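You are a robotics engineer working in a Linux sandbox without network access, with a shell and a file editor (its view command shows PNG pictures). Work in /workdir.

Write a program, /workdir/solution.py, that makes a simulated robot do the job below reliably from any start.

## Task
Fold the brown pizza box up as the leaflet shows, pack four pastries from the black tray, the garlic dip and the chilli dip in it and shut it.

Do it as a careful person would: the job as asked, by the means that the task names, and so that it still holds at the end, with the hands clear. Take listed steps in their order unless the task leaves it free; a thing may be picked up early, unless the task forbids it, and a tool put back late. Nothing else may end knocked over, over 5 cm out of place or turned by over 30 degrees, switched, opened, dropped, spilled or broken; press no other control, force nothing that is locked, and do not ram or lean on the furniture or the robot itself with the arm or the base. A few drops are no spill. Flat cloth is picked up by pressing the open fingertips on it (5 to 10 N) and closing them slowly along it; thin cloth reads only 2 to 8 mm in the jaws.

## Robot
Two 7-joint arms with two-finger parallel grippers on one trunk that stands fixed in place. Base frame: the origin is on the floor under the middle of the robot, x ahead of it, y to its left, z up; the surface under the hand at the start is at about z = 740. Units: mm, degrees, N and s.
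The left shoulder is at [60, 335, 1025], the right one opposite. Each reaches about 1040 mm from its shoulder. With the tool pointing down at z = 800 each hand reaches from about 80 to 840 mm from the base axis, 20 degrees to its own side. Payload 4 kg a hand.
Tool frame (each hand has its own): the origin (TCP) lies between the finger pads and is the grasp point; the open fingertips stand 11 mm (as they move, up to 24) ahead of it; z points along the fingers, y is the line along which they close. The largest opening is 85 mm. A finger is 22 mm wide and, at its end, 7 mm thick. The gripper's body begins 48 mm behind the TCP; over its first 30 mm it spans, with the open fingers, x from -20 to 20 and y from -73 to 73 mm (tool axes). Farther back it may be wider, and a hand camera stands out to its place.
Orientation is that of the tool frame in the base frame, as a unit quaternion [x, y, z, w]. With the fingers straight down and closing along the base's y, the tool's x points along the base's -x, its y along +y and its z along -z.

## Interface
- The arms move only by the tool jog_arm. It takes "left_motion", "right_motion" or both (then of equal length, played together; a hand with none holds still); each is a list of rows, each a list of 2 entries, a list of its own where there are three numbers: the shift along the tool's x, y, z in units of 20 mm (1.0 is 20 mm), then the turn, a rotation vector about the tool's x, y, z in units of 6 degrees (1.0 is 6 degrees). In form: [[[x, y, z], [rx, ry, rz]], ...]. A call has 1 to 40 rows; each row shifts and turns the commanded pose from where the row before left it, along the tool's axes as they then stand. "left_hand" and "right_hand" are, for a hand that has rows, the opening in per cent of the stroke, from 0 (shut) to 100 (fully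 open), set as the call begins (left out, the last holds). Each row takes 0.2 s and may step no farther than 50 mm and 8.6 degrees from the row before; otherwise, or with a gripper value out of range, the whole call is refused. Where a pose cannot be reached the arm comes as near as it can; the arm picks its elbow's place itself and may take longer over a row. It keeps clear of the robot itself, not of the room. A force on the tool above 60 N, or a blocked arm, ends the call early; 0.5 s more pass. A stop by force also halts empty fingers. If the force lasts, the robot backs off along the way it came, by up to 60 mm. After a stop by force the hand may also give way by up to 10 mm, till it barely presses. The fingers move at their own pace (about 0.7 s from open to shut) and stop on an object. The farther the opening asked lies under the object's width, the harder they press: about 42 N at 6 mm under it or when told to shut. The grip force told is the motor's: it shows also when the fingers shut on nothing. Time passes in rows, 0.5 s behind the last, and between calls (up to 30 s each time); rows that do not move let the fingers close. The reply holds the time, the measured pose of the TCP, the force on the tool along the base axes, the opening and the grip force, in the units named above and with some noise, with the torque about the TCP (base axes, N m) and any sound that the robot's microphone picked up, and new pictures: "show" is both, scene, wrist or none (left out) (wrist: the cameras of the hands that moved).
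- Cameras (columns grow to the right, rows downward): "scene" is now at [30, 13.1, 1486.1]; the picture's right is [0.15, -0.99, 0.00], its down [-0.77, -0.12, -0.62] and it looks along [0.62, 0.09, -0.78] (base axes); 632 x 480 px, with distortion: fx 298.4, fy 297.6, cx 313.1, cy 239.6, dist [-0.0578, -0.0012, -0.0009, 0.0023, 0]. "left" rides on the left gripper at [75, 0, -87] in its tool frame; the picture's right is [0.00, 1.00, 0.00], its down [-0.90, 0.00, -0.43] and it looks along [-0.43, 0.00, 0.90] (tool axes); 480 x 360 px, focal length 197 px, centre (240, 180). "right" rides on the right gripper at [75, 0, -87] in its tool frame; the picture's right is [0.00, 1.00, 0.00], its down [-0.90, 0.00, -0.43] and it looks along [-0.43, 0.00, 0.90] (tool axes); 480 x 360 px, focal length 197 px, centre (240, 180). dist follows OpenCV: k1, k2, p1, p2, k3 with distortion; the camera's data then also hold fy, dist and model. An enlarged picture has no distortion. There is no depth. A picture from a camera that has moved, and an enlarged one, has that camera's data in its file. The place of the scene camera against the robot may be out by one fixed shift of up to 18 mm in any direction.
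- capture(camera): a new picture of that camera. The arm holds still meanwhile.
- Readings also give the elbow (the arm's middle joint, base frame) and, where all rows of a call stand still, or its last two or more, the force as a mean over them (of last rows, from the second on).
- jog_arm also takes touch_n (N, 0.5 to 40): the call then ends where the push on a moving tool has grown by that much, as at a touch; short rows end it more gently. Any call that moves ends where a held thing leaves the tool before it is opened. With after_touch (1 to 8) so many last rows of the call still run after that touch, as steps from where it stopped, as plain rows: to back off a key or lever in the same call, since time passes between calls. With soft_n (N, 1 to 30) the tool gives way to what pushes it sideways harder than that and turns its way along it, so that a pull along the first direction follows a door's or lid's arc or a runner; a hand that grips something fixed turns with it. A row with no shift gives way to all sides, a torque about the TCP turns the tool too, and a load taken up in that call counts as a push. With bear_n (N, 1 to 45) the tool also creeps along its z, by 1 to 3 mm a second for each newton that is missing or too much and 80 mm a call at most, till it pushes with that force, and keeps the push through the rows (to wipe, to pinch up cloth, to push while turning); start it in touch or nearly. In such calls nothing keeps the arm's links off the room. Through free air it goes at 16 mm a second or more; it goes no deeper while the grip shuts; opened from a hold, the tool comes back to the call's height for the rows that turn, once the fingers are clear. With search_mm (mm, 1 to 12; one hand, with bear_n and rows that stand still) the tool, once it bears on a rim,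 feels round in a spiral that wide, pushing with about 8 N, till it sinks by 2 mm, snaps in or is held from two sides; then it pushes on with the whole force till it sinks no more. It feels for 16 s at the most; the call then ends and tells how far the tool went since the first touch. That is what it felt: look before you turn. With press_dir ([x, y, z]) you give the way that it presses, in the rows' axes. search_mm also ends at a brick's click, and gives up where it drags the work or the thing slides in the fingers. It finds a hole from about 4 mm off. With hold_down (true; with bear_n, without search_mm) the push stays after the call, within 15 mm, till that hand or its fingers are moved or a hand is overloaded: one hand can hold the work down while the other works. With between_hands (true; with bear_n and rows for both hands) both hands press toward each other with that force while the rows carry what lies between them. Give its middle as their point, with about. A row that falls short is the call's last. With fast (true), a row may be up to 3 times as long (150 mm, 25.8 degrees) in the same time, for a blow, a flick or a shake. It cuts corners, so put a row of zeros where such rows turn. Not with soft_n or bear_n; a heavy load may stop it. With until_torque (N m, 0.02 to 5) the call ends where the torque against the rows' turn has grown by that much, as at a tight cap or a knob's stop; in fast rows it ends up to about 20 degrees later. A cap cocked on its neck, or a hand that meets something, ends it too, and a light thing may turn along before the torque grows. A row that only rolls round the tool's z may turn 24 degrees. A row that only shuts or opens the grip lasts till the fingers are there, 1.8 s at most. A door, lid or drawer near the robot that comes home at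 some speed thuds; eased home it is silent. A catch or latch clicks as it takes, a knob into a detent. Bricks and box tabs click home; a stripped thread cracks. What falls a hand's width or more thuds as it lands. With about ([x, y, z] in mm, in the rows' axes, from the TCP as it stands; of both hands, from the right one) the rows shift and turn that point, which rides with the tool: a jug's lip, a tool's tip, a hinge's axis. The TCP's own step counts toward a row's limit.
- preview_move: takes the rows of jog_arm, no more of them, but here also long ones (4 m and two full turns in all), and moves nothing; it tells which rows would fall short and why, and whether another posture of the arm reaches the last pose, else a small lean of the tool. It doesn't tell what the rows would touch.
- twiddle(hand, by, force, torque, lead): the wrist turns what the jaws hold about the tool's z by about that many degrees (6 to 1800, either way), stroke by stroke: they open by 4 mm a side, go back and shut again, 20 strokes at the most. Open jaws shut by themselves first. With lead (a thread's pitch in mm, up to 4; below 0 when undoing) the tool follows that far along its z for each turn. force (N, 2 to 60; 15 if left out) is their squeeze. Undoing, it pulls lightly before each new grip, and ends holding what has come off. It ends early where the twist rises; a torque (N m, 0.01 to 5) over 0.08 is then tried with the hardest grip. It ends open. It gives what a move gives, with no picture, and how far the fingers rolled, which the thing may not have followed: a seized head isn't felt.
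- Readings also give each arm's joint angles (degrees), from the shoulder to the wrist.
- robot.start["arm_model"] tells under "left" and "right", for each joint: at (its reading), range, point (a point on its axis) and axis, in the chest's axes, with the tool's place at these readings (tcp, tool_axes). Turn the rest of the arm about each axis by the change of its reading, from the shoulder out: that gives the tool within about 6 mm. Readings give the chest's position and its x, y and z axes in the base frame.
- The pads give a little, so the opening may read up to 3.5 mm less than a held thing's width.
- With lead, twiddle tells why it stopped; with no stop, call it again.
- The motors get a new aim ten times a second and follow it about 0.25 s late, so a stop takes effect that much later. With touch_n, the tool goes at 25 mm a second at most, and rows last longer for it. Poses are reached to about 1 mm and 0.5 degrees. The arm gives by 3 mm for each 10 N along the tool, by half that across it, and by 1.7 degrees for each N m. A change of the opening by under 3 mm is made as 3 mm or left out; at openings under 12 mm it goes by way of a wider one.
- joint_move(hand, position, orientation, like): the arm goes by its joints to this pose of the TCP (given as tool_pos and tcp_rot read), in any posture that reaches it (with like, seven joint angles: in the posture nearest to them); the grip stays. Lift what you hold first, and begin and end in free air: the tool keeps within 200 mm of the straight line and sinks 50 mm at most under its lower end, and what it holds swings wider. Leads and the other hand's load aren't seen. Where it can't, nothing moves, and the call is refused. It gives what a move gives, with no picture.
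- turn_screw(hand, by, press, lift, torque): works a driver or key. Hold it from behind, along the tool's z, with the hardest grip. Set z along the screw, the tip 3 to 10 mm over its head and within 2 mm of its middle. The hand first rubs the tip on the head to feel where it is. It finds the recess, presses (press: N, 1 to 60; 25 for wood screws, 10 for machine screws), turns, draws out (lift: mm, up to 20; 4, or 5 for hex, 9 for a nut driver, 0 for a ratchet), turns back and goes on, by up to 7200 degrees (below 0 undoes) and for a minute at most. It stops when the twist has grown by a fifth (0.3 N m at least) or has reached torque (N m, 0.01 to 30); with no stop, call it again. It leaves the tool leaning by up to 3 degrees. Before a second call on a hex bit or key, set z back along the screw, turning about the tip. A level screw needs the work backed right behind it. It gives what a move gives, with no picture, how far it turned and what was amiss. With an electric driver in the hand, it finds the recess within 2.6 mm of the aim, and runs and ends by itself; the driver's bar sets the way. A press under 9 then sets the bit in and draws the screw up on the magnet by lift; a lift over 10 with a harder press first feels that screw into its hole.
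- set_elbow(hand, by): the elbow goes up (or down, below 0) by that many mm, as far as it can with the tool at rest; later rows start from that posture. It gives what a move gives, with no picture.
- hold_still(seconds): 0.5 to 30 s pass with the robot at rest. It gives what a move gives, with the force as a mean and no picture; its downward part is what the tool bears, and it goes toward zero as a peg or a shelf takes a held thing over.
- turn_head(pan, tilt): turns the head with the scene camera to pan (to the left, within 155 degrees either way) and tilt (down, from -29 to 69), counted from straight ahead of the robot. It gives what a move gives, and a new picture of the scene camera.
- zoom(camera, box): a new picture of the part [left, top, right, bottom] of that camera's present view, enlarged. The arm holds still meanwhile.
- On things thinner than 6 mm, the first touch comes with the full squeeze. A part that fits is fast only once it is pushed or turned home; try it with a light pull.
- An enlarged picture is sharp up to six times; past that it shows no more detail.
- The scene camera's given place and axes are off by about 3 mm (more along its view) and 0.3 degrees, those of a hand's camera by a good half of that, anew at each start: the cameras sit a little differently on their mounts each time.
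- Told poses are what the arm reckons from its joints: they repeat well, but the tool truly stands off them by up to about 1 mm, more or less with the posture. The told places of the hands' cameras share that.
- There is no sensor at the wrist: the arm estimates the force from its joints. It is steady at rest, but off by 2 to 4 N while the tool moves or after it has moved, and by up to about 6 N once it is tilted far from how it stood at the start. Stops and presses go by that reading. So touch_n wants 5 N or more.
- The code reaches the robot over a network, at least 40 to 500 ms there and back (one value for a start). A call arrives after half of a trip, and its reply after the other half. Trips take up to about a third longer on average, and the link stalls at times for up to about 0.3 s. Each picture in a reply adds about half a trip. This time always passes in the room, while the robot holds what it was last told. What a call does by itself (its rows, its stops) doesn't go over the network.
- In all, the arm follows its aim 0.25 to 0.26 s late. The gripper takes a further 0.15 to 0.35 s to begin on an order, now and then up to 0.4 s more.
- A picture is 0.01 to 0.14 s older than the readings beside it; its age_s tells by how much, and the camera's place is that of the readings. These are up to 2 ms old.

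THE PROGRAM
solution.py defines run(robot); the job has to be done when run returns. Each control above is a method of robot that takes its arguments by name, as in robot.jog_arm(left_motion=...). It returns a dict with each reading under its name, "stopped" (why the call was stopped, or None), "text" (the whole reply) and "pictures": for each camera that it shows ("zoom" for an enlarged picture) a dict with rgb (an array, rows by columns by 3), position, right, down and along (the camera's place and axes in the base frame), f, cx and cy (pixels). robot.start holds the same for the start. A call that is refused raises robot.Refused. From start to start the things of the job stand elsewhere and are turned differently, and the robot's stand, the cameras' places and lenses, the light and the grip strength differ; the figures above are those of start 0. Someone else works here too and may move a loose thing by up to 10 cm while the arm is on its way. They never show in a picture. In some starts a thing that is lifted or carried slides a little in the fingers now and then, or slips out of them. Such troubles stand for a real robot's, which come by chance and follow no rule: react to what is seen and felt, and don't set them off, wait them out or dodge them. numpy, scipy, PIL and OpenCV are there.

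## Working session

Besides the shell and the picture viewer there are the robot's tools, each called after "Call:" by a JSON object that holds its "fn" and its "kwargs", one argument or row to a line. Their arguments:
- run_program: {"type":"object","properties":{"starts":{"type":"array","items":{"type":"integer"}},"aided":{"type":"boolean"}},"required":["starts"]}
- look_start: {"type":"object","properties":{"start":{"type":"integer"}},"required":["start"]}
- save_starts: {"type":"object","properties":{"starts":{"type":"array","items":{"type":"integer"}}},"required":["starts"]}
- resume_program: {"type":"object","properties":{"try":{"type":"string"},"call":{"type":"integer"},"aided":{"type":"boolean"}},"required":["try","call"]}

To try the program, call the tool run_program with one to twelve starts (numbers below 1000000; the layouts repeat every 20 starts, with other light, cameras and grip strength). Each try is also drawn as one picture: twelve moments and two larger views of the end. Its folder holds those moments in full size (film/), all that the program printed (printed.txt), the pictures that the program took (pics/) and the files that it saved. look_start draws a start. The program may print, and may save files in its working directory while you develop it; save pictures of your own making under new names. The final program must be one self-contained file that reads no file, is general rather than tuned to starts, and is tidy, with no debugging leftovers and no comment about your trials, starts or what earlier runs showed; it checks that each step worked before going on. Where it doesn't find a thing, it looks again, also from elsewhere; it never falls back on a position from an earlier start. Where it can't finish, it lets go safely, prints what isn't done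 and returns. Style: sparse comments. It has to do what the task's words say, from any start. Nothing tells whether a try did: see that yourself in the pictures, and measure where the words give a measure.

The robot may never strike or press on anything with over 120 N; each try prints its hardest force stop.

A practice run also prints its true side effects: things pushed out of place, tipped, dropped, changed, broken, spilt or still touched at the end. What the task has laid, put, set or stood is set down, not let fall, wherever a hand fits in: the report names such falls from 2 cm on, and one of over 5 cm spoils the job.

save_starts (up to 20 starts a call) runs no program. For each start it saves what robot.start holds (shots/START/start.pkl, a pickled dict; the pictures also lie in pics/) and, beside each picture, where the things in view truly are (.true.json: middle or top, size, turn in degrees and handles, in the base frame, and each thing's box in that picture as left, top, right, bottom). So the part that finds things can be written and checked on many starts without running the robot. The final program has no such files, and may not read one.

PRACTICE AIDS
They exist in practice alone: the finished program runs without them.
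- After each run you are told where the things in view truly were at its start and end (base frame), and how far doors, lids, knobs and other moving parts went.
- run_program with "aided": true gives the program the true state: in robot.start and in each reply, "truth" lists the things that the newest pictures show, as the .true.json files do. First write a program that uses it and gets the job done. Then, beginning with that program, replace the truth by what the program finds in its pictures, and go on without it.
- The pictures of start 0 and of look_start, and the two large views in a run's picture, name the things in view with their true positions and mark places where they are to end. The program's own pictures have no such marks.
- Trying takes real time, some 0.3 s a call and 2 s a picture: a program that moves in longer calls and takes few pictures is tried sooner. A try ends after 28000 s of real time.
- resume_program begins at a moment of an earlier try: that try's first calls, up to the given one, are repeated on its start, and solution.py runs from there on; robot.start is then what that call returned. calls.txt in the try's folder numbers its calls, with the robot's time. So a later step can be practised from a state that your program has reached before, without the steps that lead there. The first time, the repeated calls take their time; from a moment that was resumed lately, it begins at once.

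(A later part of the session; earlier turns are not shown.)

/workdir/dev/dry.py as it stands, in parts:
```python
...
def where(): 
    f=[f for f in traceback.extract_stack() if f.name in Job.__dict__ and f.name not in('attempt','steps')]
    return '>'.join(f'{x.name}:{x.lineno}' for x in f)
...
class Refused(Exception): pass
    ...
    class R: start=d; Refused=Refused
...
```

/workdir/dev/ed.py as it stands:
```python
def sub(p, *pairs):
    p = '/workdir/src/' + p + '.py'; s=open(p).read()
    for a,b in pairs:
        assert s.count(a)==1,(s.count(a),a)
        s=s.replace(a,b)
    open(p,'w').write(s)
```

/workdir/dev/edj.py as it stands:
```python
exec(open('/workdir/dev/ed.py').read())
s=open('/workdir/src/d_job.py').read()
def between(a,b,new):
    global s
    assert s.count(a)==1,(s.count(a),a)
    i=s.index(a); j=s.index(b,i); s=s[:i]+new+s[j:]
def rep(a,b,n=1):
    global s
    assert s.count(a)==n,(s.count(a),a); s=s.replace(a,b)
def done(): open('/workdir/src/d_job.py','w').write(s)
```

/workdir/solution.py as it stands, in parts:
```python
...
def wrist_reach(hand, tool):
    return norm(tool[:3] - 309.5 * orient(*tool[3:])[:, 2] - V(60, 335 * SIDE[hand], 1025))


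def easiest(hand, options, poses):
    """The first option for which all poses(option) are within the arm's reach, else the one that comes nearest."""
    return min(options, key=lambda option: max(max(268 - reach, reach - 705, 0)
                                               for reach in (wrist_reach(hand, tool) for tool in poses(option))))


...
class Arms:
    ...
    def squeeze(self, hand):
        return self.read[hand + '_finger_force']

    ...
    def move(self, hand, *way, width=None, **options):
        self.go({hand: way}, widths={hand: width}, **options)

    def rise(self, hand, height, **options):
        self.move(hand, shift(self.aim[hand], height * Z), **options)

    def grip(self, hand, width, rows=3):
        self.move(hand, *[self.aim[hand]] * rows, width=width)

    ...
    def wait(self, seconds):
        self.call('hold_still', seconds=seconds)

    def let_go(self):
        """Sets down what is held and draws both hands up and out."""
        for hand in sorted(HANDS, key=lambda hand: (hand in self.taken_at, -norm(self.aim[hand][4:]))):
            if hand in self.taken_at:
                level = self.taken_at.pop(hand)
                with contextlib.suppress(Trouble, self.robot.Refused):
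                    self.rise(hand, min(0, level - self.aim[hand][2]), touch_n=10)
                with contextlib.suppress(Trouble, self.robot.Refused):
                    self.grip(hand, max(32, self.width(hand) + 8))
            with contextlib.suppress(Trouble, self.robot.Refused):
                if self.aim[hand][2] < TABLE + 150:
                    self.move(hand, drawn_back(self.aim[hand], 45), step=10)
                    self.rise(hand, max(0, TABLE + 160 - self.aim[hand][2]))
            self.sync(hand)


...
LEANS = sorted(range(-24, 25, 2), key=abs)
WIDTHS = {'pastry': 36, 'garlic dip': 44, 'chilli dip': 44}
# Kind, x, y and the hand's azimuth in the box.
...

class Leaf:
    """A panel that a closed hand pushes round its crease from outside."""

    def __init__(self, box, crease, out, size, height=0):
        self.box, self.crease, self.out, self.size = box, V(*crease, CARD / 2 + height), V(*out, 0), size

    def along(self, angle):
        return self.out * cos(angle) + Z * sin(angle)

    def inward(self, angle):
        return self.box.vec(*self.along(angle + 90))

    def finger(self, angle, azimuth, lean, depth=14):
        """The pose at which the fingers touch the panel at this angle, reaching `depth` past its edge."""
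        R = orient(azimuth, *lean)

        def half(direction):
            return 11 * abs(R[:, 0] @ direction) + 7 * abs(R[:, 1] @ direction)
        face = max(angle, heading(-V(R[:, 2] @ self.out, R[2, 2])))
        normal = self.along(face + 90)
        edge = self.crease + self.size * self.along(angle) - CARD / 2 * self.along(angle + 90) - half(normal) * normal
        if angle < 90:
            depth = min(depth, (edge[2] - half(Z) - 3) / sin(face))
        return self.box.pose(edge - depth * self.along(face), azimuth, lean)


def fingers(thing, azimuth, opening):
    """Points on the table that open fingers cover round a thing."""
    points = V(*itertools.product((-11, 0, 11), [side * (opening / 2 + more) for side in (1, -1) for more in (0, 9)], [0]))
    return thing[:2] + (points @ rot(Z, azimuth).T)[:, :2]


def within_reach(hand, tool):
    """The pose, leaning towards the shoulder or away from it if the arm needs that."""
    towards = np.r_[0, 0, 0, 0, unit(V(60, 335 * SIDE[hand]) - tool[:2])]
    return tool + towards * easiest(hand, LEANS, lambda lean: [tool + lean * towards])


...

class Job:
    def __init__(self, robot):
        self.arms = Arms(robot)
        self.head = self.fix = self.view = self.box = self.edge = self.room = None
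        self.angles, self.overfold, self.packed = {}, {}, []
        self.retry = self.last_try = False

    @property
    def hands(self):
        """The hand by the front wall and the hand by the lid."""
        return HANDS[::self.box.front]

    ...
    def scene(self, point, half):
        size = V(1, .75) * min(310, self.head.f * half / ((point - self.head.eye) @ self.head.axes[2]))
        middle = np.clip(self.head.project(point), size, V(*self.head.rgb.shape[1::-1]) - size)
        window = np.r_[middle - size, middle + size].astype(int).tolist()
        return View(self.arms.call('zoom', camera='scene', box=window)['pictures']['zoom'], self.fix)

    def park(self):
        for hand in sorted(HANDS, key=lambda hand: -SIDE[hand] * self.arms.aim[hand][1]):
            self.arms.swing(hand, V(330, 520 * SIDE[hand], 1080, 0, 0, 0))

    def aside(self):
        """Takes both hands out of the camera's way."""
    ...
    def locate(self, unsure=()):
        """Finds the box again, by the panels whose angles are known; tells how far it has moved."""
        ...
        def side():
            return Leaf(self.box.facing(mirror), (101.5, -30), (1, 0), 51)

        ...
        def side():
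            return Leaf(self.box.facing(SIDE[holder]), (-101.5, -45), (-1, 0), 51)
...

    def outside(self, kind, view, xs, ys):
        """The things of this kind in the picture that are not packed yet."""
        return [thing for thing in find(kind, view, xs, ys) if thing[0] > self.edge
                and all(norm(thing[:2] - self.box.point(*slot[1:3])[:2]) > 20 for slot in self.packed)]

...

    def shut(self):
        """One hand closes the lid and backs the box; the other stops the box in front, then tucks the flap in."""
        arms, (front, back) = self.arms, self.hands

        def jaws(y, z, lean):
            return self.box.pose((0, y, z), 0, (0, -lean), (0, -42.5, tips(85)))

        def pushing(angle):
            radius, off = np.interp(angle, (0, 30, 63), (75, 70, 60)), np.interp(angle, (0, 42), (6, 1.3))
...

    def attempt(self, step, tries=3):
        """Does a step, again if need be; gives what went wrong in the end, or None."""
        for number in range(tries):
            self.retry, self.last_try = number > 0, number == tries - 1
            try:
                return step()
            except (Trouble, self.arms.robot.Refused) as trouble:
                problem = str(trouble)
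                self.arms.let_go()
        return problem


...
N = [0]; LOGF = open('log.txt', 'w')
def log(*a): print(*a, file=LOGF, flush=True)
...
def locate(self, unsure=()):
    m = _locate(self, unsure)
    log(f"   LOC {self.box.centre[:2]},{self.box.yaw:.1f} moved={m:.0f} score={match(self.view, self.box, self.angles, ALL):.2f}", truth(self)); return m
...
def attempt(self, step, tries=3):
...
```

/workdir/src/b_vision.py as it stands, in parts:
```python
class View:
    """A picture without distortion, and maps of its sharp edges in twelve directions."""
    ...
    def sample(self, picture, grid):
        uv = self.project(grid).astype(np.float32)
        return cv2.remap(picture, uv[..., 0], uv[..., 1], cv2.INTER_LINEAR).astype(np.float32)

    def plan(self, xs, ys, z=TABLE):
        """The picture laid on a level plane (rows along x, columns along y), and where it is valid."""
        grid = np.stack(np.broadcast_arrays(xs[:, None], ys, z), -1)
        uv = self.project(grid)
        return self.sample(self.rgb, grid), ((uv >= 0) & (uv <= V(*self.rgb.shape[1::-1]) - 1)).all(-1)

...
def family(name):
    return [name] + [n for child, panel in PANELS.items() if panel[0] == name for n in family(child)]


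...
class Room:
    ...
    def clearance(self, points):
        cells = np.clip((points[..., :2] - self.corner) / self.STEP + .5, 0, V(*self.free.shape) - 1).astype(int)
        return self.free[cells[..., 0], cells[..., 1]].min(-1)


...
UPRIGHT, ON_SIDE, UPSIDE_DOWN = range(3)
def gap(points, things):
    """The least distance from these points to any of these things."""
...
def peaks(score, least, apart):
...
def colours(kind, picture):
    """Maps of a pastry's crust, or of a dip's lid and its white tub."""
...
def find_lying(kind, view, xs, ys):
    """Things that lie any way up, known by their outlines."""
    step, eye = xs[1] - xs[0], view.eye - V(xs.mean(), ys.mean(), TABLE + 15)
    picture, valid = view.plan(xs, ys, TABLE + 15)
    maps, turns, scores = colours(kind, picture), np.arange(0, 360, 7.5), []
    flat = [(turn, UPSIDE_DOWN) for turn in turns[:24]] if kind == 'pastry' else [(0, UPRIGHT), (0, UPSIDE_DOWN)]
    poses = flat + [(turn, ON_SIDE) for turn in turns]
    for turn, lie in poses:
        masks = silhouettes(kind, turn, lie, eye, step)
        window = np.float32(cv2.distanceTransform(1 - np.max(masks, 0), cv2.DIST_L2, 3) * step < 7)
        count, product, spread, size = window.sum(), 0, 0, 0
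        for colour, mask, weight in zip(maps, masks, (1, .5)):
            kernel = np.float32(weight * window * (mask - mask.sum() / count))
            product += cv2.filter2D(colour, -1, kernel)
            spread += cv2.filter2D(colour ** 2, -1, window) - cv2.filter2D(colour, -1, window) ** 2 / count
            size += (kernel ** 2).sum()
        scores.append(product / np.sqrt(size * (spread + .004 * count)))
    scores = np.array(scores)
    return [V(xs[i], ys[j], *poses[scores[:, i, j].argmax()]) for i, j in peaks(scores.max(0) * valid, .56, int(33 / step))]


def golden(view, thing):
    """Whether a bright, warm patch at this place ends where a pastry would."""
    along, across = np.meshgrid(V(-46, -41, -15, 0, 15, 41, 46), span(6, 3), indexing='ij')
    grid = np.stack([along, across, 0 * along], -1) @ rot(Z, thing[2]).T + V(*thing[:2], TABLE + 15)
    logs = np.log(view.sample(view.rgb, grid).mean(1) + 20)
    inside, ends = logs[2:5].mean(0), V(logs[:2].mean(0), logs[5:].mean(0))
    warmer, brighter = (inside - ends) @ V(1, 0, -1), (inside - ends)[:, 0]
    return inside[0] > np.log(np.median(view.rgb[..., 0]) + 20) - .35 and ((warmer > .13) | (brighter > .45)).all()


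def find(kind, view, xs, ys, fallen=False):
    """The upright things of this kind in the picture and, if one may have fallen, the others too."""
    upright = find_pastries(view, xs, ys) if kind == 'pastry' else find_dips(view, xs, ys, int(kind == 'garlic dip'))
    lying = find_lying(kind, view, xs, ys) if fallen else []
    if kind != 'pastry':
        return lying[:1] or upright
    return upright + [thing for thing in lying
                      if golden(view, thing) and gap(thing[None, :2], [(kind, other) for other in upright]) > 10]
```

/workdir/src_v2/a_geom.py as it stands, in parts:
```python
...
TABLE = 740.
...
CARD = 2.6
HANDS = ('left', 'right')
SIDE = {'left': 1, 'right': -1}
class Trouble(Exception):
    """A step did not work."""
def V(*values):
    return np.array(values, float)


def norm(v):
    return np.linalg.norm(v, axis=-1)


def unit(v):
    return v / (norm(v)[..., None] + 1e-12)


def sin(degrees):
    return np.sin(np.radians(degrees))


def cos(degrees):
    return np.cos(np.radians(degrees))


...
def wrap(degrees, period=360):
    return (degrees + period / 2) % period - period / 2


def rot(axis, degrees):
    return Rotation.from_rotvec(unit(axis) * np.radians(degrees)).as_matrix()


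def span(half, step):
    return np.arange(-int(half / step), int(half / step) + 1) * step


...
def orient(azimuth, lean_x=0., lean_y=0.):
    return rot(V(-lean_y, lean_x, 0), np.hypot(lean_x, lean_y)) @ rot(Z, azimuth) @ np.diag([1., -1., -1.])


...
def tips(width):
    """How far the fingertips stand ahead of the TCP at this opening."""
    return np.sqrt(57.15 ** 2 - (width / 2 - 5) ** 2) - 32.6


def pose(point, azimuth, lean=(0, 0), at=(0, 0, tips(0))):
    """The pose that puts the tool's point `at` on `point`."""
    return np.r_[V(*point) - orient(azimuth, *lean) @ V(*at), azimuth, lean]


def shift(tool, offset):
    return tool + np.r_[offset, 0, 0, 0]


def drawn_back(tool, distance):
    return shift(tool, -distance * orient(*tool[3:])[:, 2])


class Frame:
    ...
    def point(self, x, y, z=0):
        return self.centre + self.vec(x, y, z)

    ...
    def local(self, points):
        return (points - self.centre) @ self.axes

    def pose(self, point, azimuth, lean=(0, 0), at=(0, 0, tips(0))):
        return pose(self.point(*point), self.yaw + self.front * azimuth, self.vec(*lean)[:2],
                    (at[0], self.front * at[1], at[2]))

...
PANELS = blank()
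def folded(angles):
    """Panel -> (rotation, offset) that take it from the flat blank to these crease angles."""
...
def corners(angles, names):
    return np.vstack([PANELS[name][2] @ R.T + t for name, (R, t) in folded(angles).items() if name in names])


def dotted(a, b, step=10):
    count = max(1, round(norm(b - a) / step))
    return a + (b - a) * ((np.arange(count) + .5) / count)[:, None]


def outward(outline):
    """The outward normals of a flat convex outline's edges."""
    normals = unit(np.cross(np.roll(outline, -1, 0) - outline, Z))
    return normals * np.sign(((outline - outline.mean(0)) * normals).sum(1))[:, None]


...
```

```bash
cd /workdir
python3 - <<'E'
exec(open('/workdir/dev/edj.py').read())
v=open('/workdir/src/b_vision.py').read()
i=v.index('def golden'); j=v.index('def find(kind')
v=v[:i]+'''def golden(view, thing):
    """Whether a bright, yellow patch at this place is warmer than what lies round it and ends where a pastry would."""
    along, across = np.meshgrid(V(-44, -40, -26, -8, 8, 26, 40, 44), span(10, 5), indexing='ij')
    grid = np.stack([along, across, 0 * along], -1) @ rot(Z, thing[2]).T + V(*thing[:2], TABLE + 15)
    logs = np.log(view.sample(view.rgb, grid).mean(1) + 20)
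    inside, ends = logs[2:6].mean(0), V(logs[:2].mean(0), logs[6:].mean(0))
    around = np.log(view.plan(thing[0] + span(70, 5), thing[1] + span(70, 5))[0].reshape(-1, 3) + 20)
    warmth, lit = inside[0] - inside[2], around[around[:, 0] > min(inside[0], around[:, 0].max()) - .5]
    return (norm(inside - ends).min() > .14 and inside[0] > np.percentile(around[:, 0], 75) - .45
            and warmth > np.median(lit[:, 0] - lit[:, 2]) + .11 and inside[1] - inside[2] > .62 * warmth)


'''+v[j:]
v=v.replace("peaks(scores.max(0) * valid, .56,","peaks(scores.max(0) * valid, .58,")
v=v.replace("    maps, turns, scores = colours(kind, picture), np.arange(0, 360, 7.5), []\n","    valid = cv2.erode(np.uint8(valid), np.ones((int(40 / step),) * 2))\n    maps, turns, scores = colours(kind, picture), np.arange(0, 360, 7.5), []\n")
open('/workdir/src/b_vision.py','w').write(v)

sub('c_robot',('''            if hand in self.taken_at:
                level = self.taken_at.pop(hand)
                with contextlib.suppress(Trouble, self.robot.Refused):
                    self.rise(hand, min(0, level - self.aim[hand][2]), touch_n=10)
''','''            if hand in self.taken_at:
                level = self.taken_at.pop(hand)
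                with contextlib.suppress(Trouble, self.robot.Refused):
                    self.wait(.5)
                    if self.squeeze(hand) > .6:
                        self.rise(hand, min(0, level - self.aim[hand][2]), touch_n=7)
'''))

between("WIDTHS = {","class Leaf:",'''KINDS = ('pastry', 'garlic dip', 'chilli dip')
# Kind, x, y and the hand's azimuth in the box.
SLOTS = (('pastry', -54, -32, 0), ('pastry', -50, 28, 90), ('pastry', 0, 28, 90), ('pastry', 50, 28, 90),
         ('garlic dip', 50, -44, 90), ('chilli dip', 2, -44, 0))


''')
between("def within_reach(","class Job:",'''def within_reach(hand, tool, rise=0):
    """The pose, leaning about the fingertips towards the shoulder or away from it if the arm needs that."""
    towards, tip = unit(V(60, 335 * SIDE[hand]) - tool[:2]), drawn_back(tool, -20)[:3]

    def leaning(lean):
        return pose(tip + 30 * sin(abs(lean)) * Z, tool[3], tool[4:] + lean * towards, 20 * Z)
    return leaning(easiest(hand, LEANS, lambda lean: [leaning(lean), shift(leaning(lean), rise * Z)]))


def turnable(hand, azimuths):
    """These azimuths as the wrist can reach them."""
    azimuths = [wrap(azimuth + 30 * SIDE[hand]) - 30 * SIDE[hand] for azimuth in azimuths]
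    return [azimuth for azimuth in azimuths if -185 <= azimuth * SIDE[hand] <= 125]


def breadth(kind, thing, endways=False):
    """How wide a thing is between the fingers."""
    if kind == 'pastry':
        return 66 if endways else (36, 23, 36)[int(thing[3])]
    return 40.5 if thing[3] == UPSIDE_DOWN else 44


def rolling(kind, thing, azimuth, lean, height):
    """The pose that holds a thing by its middle, with the wrist leaning away from the camera's side."""
    return pose((*thing[:2], TABLE + height), azimuth, -lean * V(cos(azimuth), sin(azimuth)),
                (0, 0, tips(breadth(kind, thing, True)) - 4))


''')
rep("self.head = self.fix = self.view = self.box = self.edge = self.room = None","self.head = self.fix = self.view = self.box = self.edge = self.room = self.lost = None")
between("    def outside(self","    def shut(self",'''    def outside(self, kind, view, middle, halves, step, fallen):
        """The things of this kind in the picture that are not packed yet, the nearest to the middle first."""
        things = find(kind, view, middle[0] + span(halves[0], step), middle[1] + span(halves[1], step), fallen)
        packed = [self.box.point(*slot[1:3])[:2] for slot in self.packed]
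        return sorted((thing for thing in things if thing[0] > self.edge and all(norm(thing[:2] - at) > 20 for at in packed)),
                      key=lambda thing: norm(thing[:2] - middle[:2]))

    def hand_for(self, spot):
        """Gives the hand on this spot's side, and takes the other away from the box."""
        hand, other = HANDS[::1 if spot[1] > self.box.centre[1] - 80 * self.box.front else -1]
        if abs(self.arms.aim[other][1] - self.box.centre[1]) < 380:
            away = V(min(self.box.centre[0], 520), self.box.centre[1] + 430 * SIDE[other], TABLE + 150)
            self.travel(other, np.r_[away, self.arms.aim[other][3], 0, 0])
        return hand

    def look_from_above(self, kind, spot):
        hand, spot = self.hand_for(spot), V(*spot[:2], TABLE + 150)
        spot[2] = max(spot[2], self.headroom(spot))
        self.travel(hand, within_reach(hand, np.r_[spot, 0, 0, 0]), width=85, show='wrist')
        return self.outside(kind, self.wrist_view(hand), spot, (160, 160), 1.5, True)

    def look_from_afar(self, kind, side, fallen):
        middle = V(self.edge + 250, 340 * side, TABLE)
        things = self.outside(kind, self.scene(middle, 370), middle, (270, 370), 1.5, fallen)
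        return sorted(things, key=lambda thing: (thing[3] != UPRIGHT, norm(thing[:2] - self.box.centre[:2])))

    def looks(self, kind):
        """Looks where a thing was lost, then on its usual side, on the other, and where the box may hide it."""
        usual = 1 if kind == 'pastry' else -1
        if self.lost is not None:
            yield self.look_from_above(kind, self.lost)
        yield from (self.look_from_afar(kind, side, False) for side in (usual, -usual))
        self.park()
        yield from (self.look_from_afar(kind, side, True) for side in (usual, -usual))
        yield from (self.look_from_above(kind, self.box.point(x, y)) for x, y in ((0, 0), (160, 0), (160, -230), (0, -330)))

    def wrist_view(self, hand):
        return View(self.arms.read['pictures'][hand])

    def headroom(self, points):
        """The least height at which a hand clears the box's walls and its raised lid at these places."""
        lid, (x, y, _) = corners(self.angles, family('lid')), self.box.local(points).T
        by_lid = (abs(x) < 210) & (y < -60) & (y > lid[:, 1].min() - 110)
        return TABLE + np.where(by_lid, lid[:, 2].max() + 42, np.where((abs(x) < 190) & (abs(y) < 170), 92, 0))

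    def travel(self, hand, tool, **options):
        """Goes to a pose, over the box where that is in the way."""
        marks = np.linspace(self.arms.aim[hand], tool, 13)
        floor = self.headroom(marks[:, :3])
        marks[:, 2] = np.max([marks[:, 2], floor, np.r_[floor[1:], 0], np.r_[0, floor[:-1]]], 0)
        self.arms.move(hand, *[within_reach(hand, mark) for mark in marks], tool, **options)

    def room_for(self, tool, opening, load=11):
        """How far the hand, and a load of this half length in it, stays from the box at this pose."""
        card = self.box.place(rims(self.angles))
        x, y, z = ((card - tool[:3]) @ orient(*tool[3:])).T
        behind = tips(opening) - z
        half_x = np.interp(behind, (25, 35, 41, 100, 104, 170), (load, 11, 20, 20, 38, 48))
        half_y = (np.interp(behind, (0, 35, 51, 88), (7, 14, 31, 62)) + opening * np.interp(behind, (45, 88), (.5, .13)))
        hand = np.max([abs(x) - half_x, abs(y) - half_y, -behind], 0)
        camera = np.max([abs(x - 65) - 32, abs(y) - 28, z + 62], 0)
        return min(hand.min(), camera.min())

    def best_grip(self, hand, kind, thing, azimuth, others):
        """The pose, opening and width of the grip that keeps best clear of the box and of other things."""
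        if kind == 'pastry':
            ways = ((False, (0, 180)), (True, (90, -90)))
        else:
            ways = ((False, (90, -90) if thing[3] == ON_SIDE else range(0, 360, 15)),)
        grips = []
        for endways, turns in ways:
            width = breadth(kind, thing, endways)
            for turn, more in itertools.product(turnable(hand, thing[2] + V(*turns)), (18, 12, 7)):
                covered = fingers(thing, turn, width + more)
                over_rim = (abs(self.room.clearance(covered[:, None]) + 5) < 11).any()
                tool = within_reach(hand, pose((*thing[:2], TABLE + 8 + 5 * over_rim), turn, at=tips(width) * Z), 50)
                room = min(gap(covered, others), self.room_for(tool, width + more) + 2)
                grips.append((min(4, room) - 3 * endways + .01 * more - .002 * abs(turn - azimuth), tool, width + more, width))
        return max(grips, key=lambda grip: grip[0])[1:]

    def grip_lightly(self, hand, kind, tool, opening, width):
        """Closes in one go to a little under the thing's width, which squeezes a pastry by about 4 N."""
        arms = self.arms
        arms.move(hand, np.r_[tool[:2], arms.aim[hand][2], tool[3:]], drawn_back(tool, 45), width=opening)
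        arms.move(hand, drawn_back(tool, 30), tool, step=10, **({} if self.lost is None else {'touch_n': 7}))
        arms.grip(hand, width - (5.5 if kind == 'pastry' else 4.5))
        arms.taken_at[hand] = tool[2]
        if arms.squeeze(hand) < .8:
            raise Trouble('nothing is between the fingers')

    def set_down(self, hand, tool, opening):
        self.arms.move(hand, shift(tool, 8 * Z), touch_n=8)
        self.arms.taken_at.pop(hand)
        self.arms.move(hand, shift(tool, 3 * Z), tool)
        self.arms.grip(hand, opening)
        self.arms.move(hand, drawn_back(tool, 25), step=20)

    def way_to_roll(self, hand, kind, thing, others):
        """The hand's azimuth for rolling a thing where it lies, or None if there is no room for that."""
        if (self.room.clearance(thing[None]) > 58 and gap(thing[None, :2], others) > 58
                and self.edge + 55 < thing[0] < self.edge + 270):
            turn = wrap(thing[2], 180) if kind == 'pastry' else thing[2]
            for azimuth in turnable(hand, (turn - 90, turn + 90)):
                poses = [rolling(kind, thing, azimuth, lean, 13) for lean in (-35, 10, 52)]
                if all(268 < wrist_reach(hand, tool) < 705 and self.room_for(tool, 82) > 8 for tool in poses):
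                    return azimuth
        return None

    def roll(self, hand, kind, thing, azimuth):
        """Turns a fallen thing onto its next face."""
        heights = (13, 19) if kind == 'pastry' else (13.5, 22)
        before, after = heights[::-1] if thing[3] == ON_SIDE else heights
        width, held = breadth(kind, thing, True), functools.partial(rolling, kind, thing, azimuth)
        self.travel(hand, held(0, 70))
        self.grip_lightly(hand, kind, held(-35, before), width + 16, width)
        self.arms.move(hand, held(-35, 31), held(52, 31), step=8, turn=6)
        self.set_down(hand, held(52, after), width + 14)
        self.arms.move(hand, drawn_back(held(52, after), 60), held(0, 70))

    def free_spot(self, hand, kind, thing, others):
        """Where to lay a thing to grip it again: on its tray if it is upright there, else where it can be rolled."""
        def worth(spot):
            body = np.vstack([fingers(spot, spot[2], 16), fingers(spot, spot[2] + 90, 46)])
            around = np.vstack([body, fingers(spot, spot[2], 48), fingers(spot, spot[2] + 90, 74)])
            return min(6, gap(around, others)) - max(0, 12 + self.room.clearance(body[:, None]).max())
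        if thing[3] == UPRIGHT and self.room.clearance(thing[None]) < 0:
            spots = [thing + V(*offset, 0, 0) for offset in itertools.product(span(90, 3), repeat=2)]
            spot = max(spots, key=lambda spot: worth(spot) - .03 * norm(spot - thing))
            if worth(spot) > 2:
                return spot
        spots = [V(x, y, 0, thing[3]) for x in self.edge + np.arange(75, 255, 15) for y in span(555, 15)]
        for spot in sorted(spots, key=lambda spot: norm(spot[:2] - thing[:2])):
            if all(self.way_to_roll(hand, kind, spot + V(x, y, 0, 0), others) is not None
                   for x, y in ((-10, -10), (10, 10), (-10, 10), (10, -10))):
                return spot
        raise Trouble(f'there is no room to turn the {kind} over')

    @staticmethod
    def placing(hand, thing, tool, spot, turn):
        """The pose that puts a held thing on this spot, turned by so much."""
        offset = rot(Z, turn) @ (drawn_back(tool, -20)[:3] - V(*thing[:2], TABLE))
        lean = rot(Z, turn)[:2, :2] @ tool[4:]
        return pose(V(*spot[:2], TABLE - 1) + offset, tool[3] + turn, lean, 20 * Z)

    def take(self, hand, kind, thing, azimuth):
        """Grips a thing, after moving it clear or turning it upright if need be. Gives where it lay and the grip."""
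        others = []
        for _ in range(9):
            tool, opening, _ = self.best_grip(hand, kind, thing, azimuth, others)
            back = 18 * (self.room_for(tool, opening) > 20)
            self.travel(hand, shift(tool, rot(Z, tool[3]) @ V(-back, 0, 50)), width=opening, show='wrist')
            view, fallen = self.wrist_view(hand), self.lost is not None or thing[3] != UPRIGHT
            seen = self.outside(kind, view, thing, (130, 130), 1., fallen)
            if not seen:
                raise Trouble(f'the {kind} is not where it was seen')
            before, thing = thing, seen[0]
            others = [(name, other) for name in KINDS for other in find(name, view, *thing[:2, None] + span(130, 1.))
                      if norm(other[:2] - thing[:2]) > 28]
            if norm(thing[:2] - before[:2]) > 12:
                continue
            tool, opening, width = self.best_grip(hand, kind, thing, azimuth, others)
            if thing[3] == UPRIGHT and width == breadth(kind, thing):
                self.grip_lightly(hand, kind, tool, opening, width)
                return thing, tool
            way = None if thing[3] == UPRIGHT else self.way_to_roll(hand, kind, thing, others)
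            if thing[3] != UPRIGHT:
                self.lost = thing
            if way is not None:
                self.roll(hand, kind, thing, way)
                continue
            spot = self.free_spot(hand, kind, thing, others)
            turn = min(turnable(hand, tool[3] + spot[2] - thing[2] + V(0, 180)), key=lambda to: abs(to - tool[3])) - tool[3]
            place = self.placing(hand, thing, tool, spot, turn)
            self.grip_lightly(hand, kind, tool, opening, width)
            self.arms.rise(hand, 33, step=12)
            self.travel(hand, shift(place, 33 * Z), step=25)
            self.set_down(hand, place, width + 10)
            thing = V(*spot[:2], thing[2] + turn, thing[3])
        raise Trouble(f'the {kind} cannot be gripped')

    def carry_to_wall(self, hand, place):
        """Carries a thing low over the table, round the lid if need be, to the wall nearest to its place."""
        start, (x, y, _) = self.arms.aim[hand], self.box.local(place[:3])
        end = corners(self.angles, family('lid'))[:, 1].min() - 85
        along = self.box.local(start[:3])[1]
        gates = ([(x, 132, place[3])] if along > 0 else
                 [(150, end, self.box.yaw)] * int(along < end) + [(150, y, self.box.yaw)])
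        way = [start] + [np.r_[self.box.point(x, y)[:2], start[2], azimuth, 0, 0] for x, y, azimuth in gates]
        way = [within_reach(hand, mark) for a, b in zip(way, way[1:]) for mark in np.linspace(a, b, 9)[1:]]
        if all(self.room_for(mark, 44, 34) > 3 and wrist_reach(hand, mark) < 712 for mark in way):
            self.arms.move(hand, *way, step=30)

    def filled(self, hand, slot):
        """Whether the hand's camera sees the thing in its place."""
        spot = self.box.point(*slot[1:3])
        for height in (45, 40):
            self.arms.rise(hand, height, show='wrist')
            things = find(slot[0], self.wrist_view(hand), *spot[:2, None] + span(70, 1.), fallen=height == 40)
            if any(norm(thing[:2] - spot[:2]) < 16 for thing in things):
                return True
        return False

    def pack(self, slot):
        kind, x, y, azimuth = slot
        if self.retry:
            self.aside()
            self.locate(['back'])
        thing = next((things[0] for things in self.looks(kind) if things), None)
        if thing is None:
            raise Trouble(f'no {kind} was found')
        hand = self.hand_for(thing)
        try:
            thing, tool = self.take(hand, kind, thing, self.box.yaw + self.box.front * azimuth * (hand == self.hands[0]))

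            def in_slot():
                turn = self.box.yaw + self.box.front * azimuth - tool[3]
                return self.placing(hand, thing, tool, self.box.point(x, y), turn)
            self.arms.rise(hand, 33, step=12)
            self.carry_to_wall(hand, in_slot())
            self.locate(['back'])
            self.travel(hand, shift(in_slot(), 62 * Z), step=25)
            if self.arms.squeeze(hand) < .5:
                raise Trouble(f'the {kind} has slipped out')
            self.set_down(hand, in_slot(), breadth(kind, thing) + 7)
            if not self.filled(hand, slot):
                raise Trouble(f'the {kind} is not in its place in the box')
        except Trouble:
            self.lost = self.arms.aim[hand]
            raise
        self.packed.append(slot)
        self.lost = None

''')
rep("def attempt(self, step, tries=3):","def attempt(self, step, tries=3):")
done()
sub('a_geom',('def outward(outline):','''def rims(angles):
    """Points along the edges of all panels."""
    return outlines(tuple(angles.items()))


@functools.lru_cache(2)
def outlines(angles):
    panels = [PANELS[name][2] @ R.T + t for name, (R, t) in folded(dict(angles)).items()]
    return np.vstack([dotted(a, b, 6) for panel in panels for a, b in zip(panel, np.roll(panel, -1, 0))])


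def outward(outline):'''))
E
sed -i 's/@functools.lru_cache(2)/@functools.lru_cache(2)/' src/a_geom.py; ./mk.sh dev 3 99 && python3 -m pyflakes solution.py 2>/dev/null | head; sed -n 1,60p dev/dry.py
```

```text
import pickle,glob,json,sys,traceback,collections
exec(''.join(open(f'/workdir/src/{n}.py').read() for n in('a_geom','b_vision','c_robot','d_job')))
np.set_printoptions(precision=0,suppress=True)
def hand_points(P, w):
    R = orient(*P[3:]); a = tips(w); S = []
    for g in (-1, 1):
        S += [(0, g * (w / 2 + 4), a - d, 10) for d in (8, 22, 36)] + [(0, g * (w / 4 + 18), -28, 16), (0, g * (46 + w / 8), -62, 19), (0, g * 25, -62, 20)]
    S += [(0, 0, -z, 42) for z in (100, 130)] + [(0, 0, -z, 47) for z in (165, 200, 240, 280, 310)] + [(75, 0, -90, 18), (55, -25, -165, 26), (55, 25, -165, 26)]
    S = np.array(S, float)
    return P[:3] + S[:, :3] @ R.T, S[:, 3]
src=''.join(open(f'/workdir/src/{n}.py').read() for n in('a_geom','b_vision','c_robot','d_job')).split('\n')
def where(): 
    f=[f for f in traceback.extract_stack() if f.name in Job.__dict__ and f.name not in('attempt','steps')]
    return '>'.join(f'{x.name}:{x.lineno}' for x in f)
W=collections.defaultdict(dict)
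def note(kind,value,limit,s):
    if value<limit: k=(kind,where()); W[k][s]=min(W[k].get(s,1e9),round(value))
class Refused(Exception): pass
for s in map(int,sys.argv[1:] or range(20)):
    d=pickle.load(open(f'/workdir/shots/{s}/start.pkl','rb')); c=dict(d['pictures']['scene']); j=json.load(open(glob.glob(f'/workdir/shots/{s}/**/*scene.json',recursive=True)[0]))
    K=V((c['f'],0,c['cx']),(0,j.get('fy',c['f']),c['cy']),(0,0,1)); K2=K.copy(); K2[1,1]=c['f']; c['rgb']=cv2.undistort(c['rgb'],K,V(*j['dist']),None,K2); v=View(c)
    T={}
    for f in glob.glob(f'/workdir/shots/{s}/**/*.true.json',recursive=True):
        e=json.load(open(f)); e=e if isinstance(e,list) else e.get('things',e)
        for t in e: T[t['name']+str(t.get('centre')) if t['name']=='pastry' else t['name']]=t
    b=T['brown pizza box']; fr=1 if abs(b['yaw'])>90 else -1; B=Frame(*b['centre'][:2],wrap(b['yaw']+180*(fr>0)),fr)
    seen=fit(v,B,{},ALL,25,2)[0]; v.correct((np.eye(3),B.centre-seen.centre))
    goods=[(t['name'],V(*t['centre'][:2],t['yaw']*(t['name']=='pastry'))) for t in T.values() if t['name'] in WIDTHS]
    class R: start=d; Refused=Refused
    job=Job(R); A=job.arms; job.box=B; job.edge=table_edge(v)
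    edge=job.edge; P=np.stack(np.meshgrid(np.arange(edge-192,edge+600,2.5),span(650,2.5),indexing='ij'),-1); m=np.zeros(P.shape[:2],np.uint8)
    ps=V(*[g[1] for g in goods if g[0]=='pastry']); ds=V(*[g[1] for g in goods if g[0]!='pastry'])
    for pts,size in((ps,(150,65)),(ds,(100,55))):
        u=unit(np.linalg.svd(pts[:,:2]-pts[:,:2].mean(0))[2][0]); q=P-pts[:,:2].mean(0); m|=((abs(q@u)<size[0])&(abs(q@V(-u[1],u[0]))<size[1]))
    foot=edge+375; m|=(P[...,0]>foot)&(abs(P[...,1]-B.centre[1]+40)<260)
    room=object.__new__(Room); room.corner=P[0,0]; room.free=(cv2.distanceTransform(1-m,cv2.DIST_L2,5)-cv2.distanceTransform(m,cv2.DIST_L2,5))*2.5; job.room=room
    wd=dict.fromkeys(HANDS,85.); TT=[0]
    def swing(h,t): A.aim[h]=t
    A.swing=swing; A.sync=lambda h:None; A.measured=lambda h:A.aim[h]; A.pressing=lambda h,t,f:t; A.squeeze=lambda h:3; A.force=lambda h:0; A.width=lambda h:(3 if wd[h]<1 and 'start_crease' in where() and 'take_front' not in where() or wd[h]<1 and not job.angle('inner') and 'front_wall' not in where() or 'pinch' in where() and not job.angle('inner') else 9.5 if wd[h]<1 else wd[h])
    rows=collections.defaultdict(list)
    def row(h,t): A.aim[h]=t; rows[h].append(t); return 0
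    A.row=row
    def call(control,**kw):
        TT[0]+=kw.get('seconds',.8); A.clicks=2
        for h in HANDS:
            if h+'_hand' in kw: wd[h]=kw[h+'_hand']*.85
        n=max([len(r) for r in rows.values()]+[0]); TT[0]+=.2*n
        for i in range(n):
            Ps={h:rows[h][i] if rows[h] else A.aim[h] for h in HANDS}; pts={h:hand_points(Ps[h],wd[h]) for h in HANDS}
            (p,r),(q,t)=pts.values(); note('hands',(norm(p[:,None]-q)-r[:,None]-t).min(),8,s)
            for h in HANDS:
                if not rows[h]: continue
                p,r=pts[h]; w=wrist_reach(h,Ps[h]); note('far '+h,718-w,0,s); note('close '+h,w-255,0,s)
                note('az '+h,min(135-Ps[h][3]*SIDE[h],205+Ps[h][3]*SIDE[h]),0,s)
                note('robot',(p[:,0]-r-PLATE)[p[:,2]-r<745].min(initial=99),2,s)
                k=(p[:,2]-r<TABLE+223)&(abs(p[:,1]-B.centre[1]+40)<260+r); note('leaflet',((foot+(p[:,2]-TABLE)*.6-p[:,0])*.857-r)[k].min(initial=99),8,s)
                low=p[:,2]-r<TABLE+12
                if low.any() and 'pack' not in where(): note('tray',min(room.clearance(x[None])-y for x,y in zip(p[low],r[low])),0,s)
                if 'pack' not in where(): note('goods',min((np.maximum(norm(p[:,:2]-g[1][:2])-30,p[:,2]-TABLE-29)-r).min() for g in goods) if not job.packed else 99,3,s)
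        rows.clear(); return dict(text='',stopped=None)
```

```bash
cd /workdir && python3 - <<'E'
exec(open('/workdir/dev/edj.py').read())
between("    @staticmethod\n    def placing(","    def take(",'''    def ground(self, spot):
        """The point of the table, the tray or the box's floor at this spot."""
        point = V(*spot[:2], TABLE)
        in_box = (abs(self.box.local(point)[:2]) < (100, 80)).all()
        return point + Z * (CARD if in_box else 3.5 * (self.room.clearance(point[None]) < 0))

    def placing(self, thing, tool, spot, azimuth):
        """The pose at this azimuth that puts a thing, gripped at the pose `tool`, on this spot."""
        turn = rot(Z, azimuth - tool[3])
        return np.r_[self.ground(spot) + turn @ (tool[:3] - self.ground(thing)), azimuth, turn[:2, :2] @ tool[4:]]

''')
rep('''            turn = min(turnable(hand, tool[3] + spot[2] - thing[2] + V(0, 180)), key=lambda to: abs(to - tool[3])) - tool[3]
            place = self.placing(hand, thing, tool, spot, turn)
''','''            ends = turnable(hand, tool[3] + spot[2] - thing[2] + V(0, 180))
            place = self.placing(thing, tool, spot, min(ends, key=lambda end: abs(end - tool[3])))
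''')
rep("thing = V(*spot[:2], thing[2] + turn, thing[3])","thing = V(*spot[:2], thing[2] + place[3] - tool[3], thing[3])")
rep('''                turn = self.box.yaw + self.box.front * azimuth - tool[3]
                return self.placing(hand, thing, tool, self.box.point(x, y), turn)
''','''                return self.placing(thing, tool, self.box.point(x, y), self.box.yaw + self.box.front * azimuth)
''')
rep('''        way = [start] + [np.r_[self.box.point(x, y)[:2], start[2], azimuth, 0, 0] for x, y, azimuth in gates]
''','''        way = [start] + [self.placing(start, start, self.box.point(x, y), azimuth) + 3 * np.eye(6)[2] for x, y, azimuth in gates]
''')
rep("self.placing(start, start, self.box.point(x, y), azimuth) + 3 * np.eye(6)[2] for","shift(self.placing(start, start, self.box.point(x, y), turn), 3 * Z) for")
rep("for x, y, azimuth in gates]","for x, y, turn in gates]")
done()
E
sed -n 61,100p dev/dry.py
```

```text
    A.call=call
    job.locate=lambda unsure=():(note('room',room.clearance(job.box.place(OUTLINE[OUTLINE[:,1]<(85 if job.angle('inner') else 999)])),0,s) if not job.angle('back') else 0) or 0
    def ms(side): job.angles[side]=90; job.angles.update({e:(85 if 'ears' in where() else -25) for e in family(side)[1:]})
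    job.measure_panel=lambda n:ms(n) if 'side' in n else job.angles.update({n:57 if n=='flap' else 95}); job.measure_lid=lambda:job.angles.update(back=38,floor=38*bool(job.angle('floor'))); job.demand=lambda *a:None; CN=collections.Counter(); job.measure=lambda names,r:(CN.update(r.keys()),job.angles.update({n:{'back':38,'lid':0 if len(r)>1 else 90}.get(n,job.angle(n) if CN[n]%2 else 57 if n=='flap' else 92) for n in r}))
    def gauge(view,box,angles,ranges,names): return {**angles,**{n:57 if n=='flap' else 90 for n in ranges}}
    left=list(goods); cur=[0]
    def seek(kind):
        i=min((i for i,g in enumerate(left) if g[0]==kind),key=lambda i:norm(left[i][1][:2]-job.box.centre[:2])); cur[0]=left.pop(i)[1]; return cur[0]
    job.seek=seek; job.outside=lambda *a:[cur[0]]; job.wrist_view=lambda h:None
    def find(kind,view,xs,ys): return [V(xs.mean(),ys.mean(),0)] if len(xs)<200 else []
    for h in HANDS: A.aim[h]=V(min(B.centre[0],560),B.centre[1]-70+130*SIDE[h],1050,-180*SIDE[h]*(h==job.edge_hands(B)[1]),0,0)
    out=[]
    for name,step in job.steps()[1:]:
        t0=TT[0]; step(); out.append(f'{TT[0]-t0:.0f}'+(f'{job.box.centre[:2]}' if 'side' in name or 'flap' in name else ''))
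    print(s,'edge',edge,' '.join(out),'total',round(TT[0]))
for (kind,w),v in sorted(W.items()): print(kind,w,'n',len(v),sorted(v.items(),key=lambda x:x[1])[:3])
```

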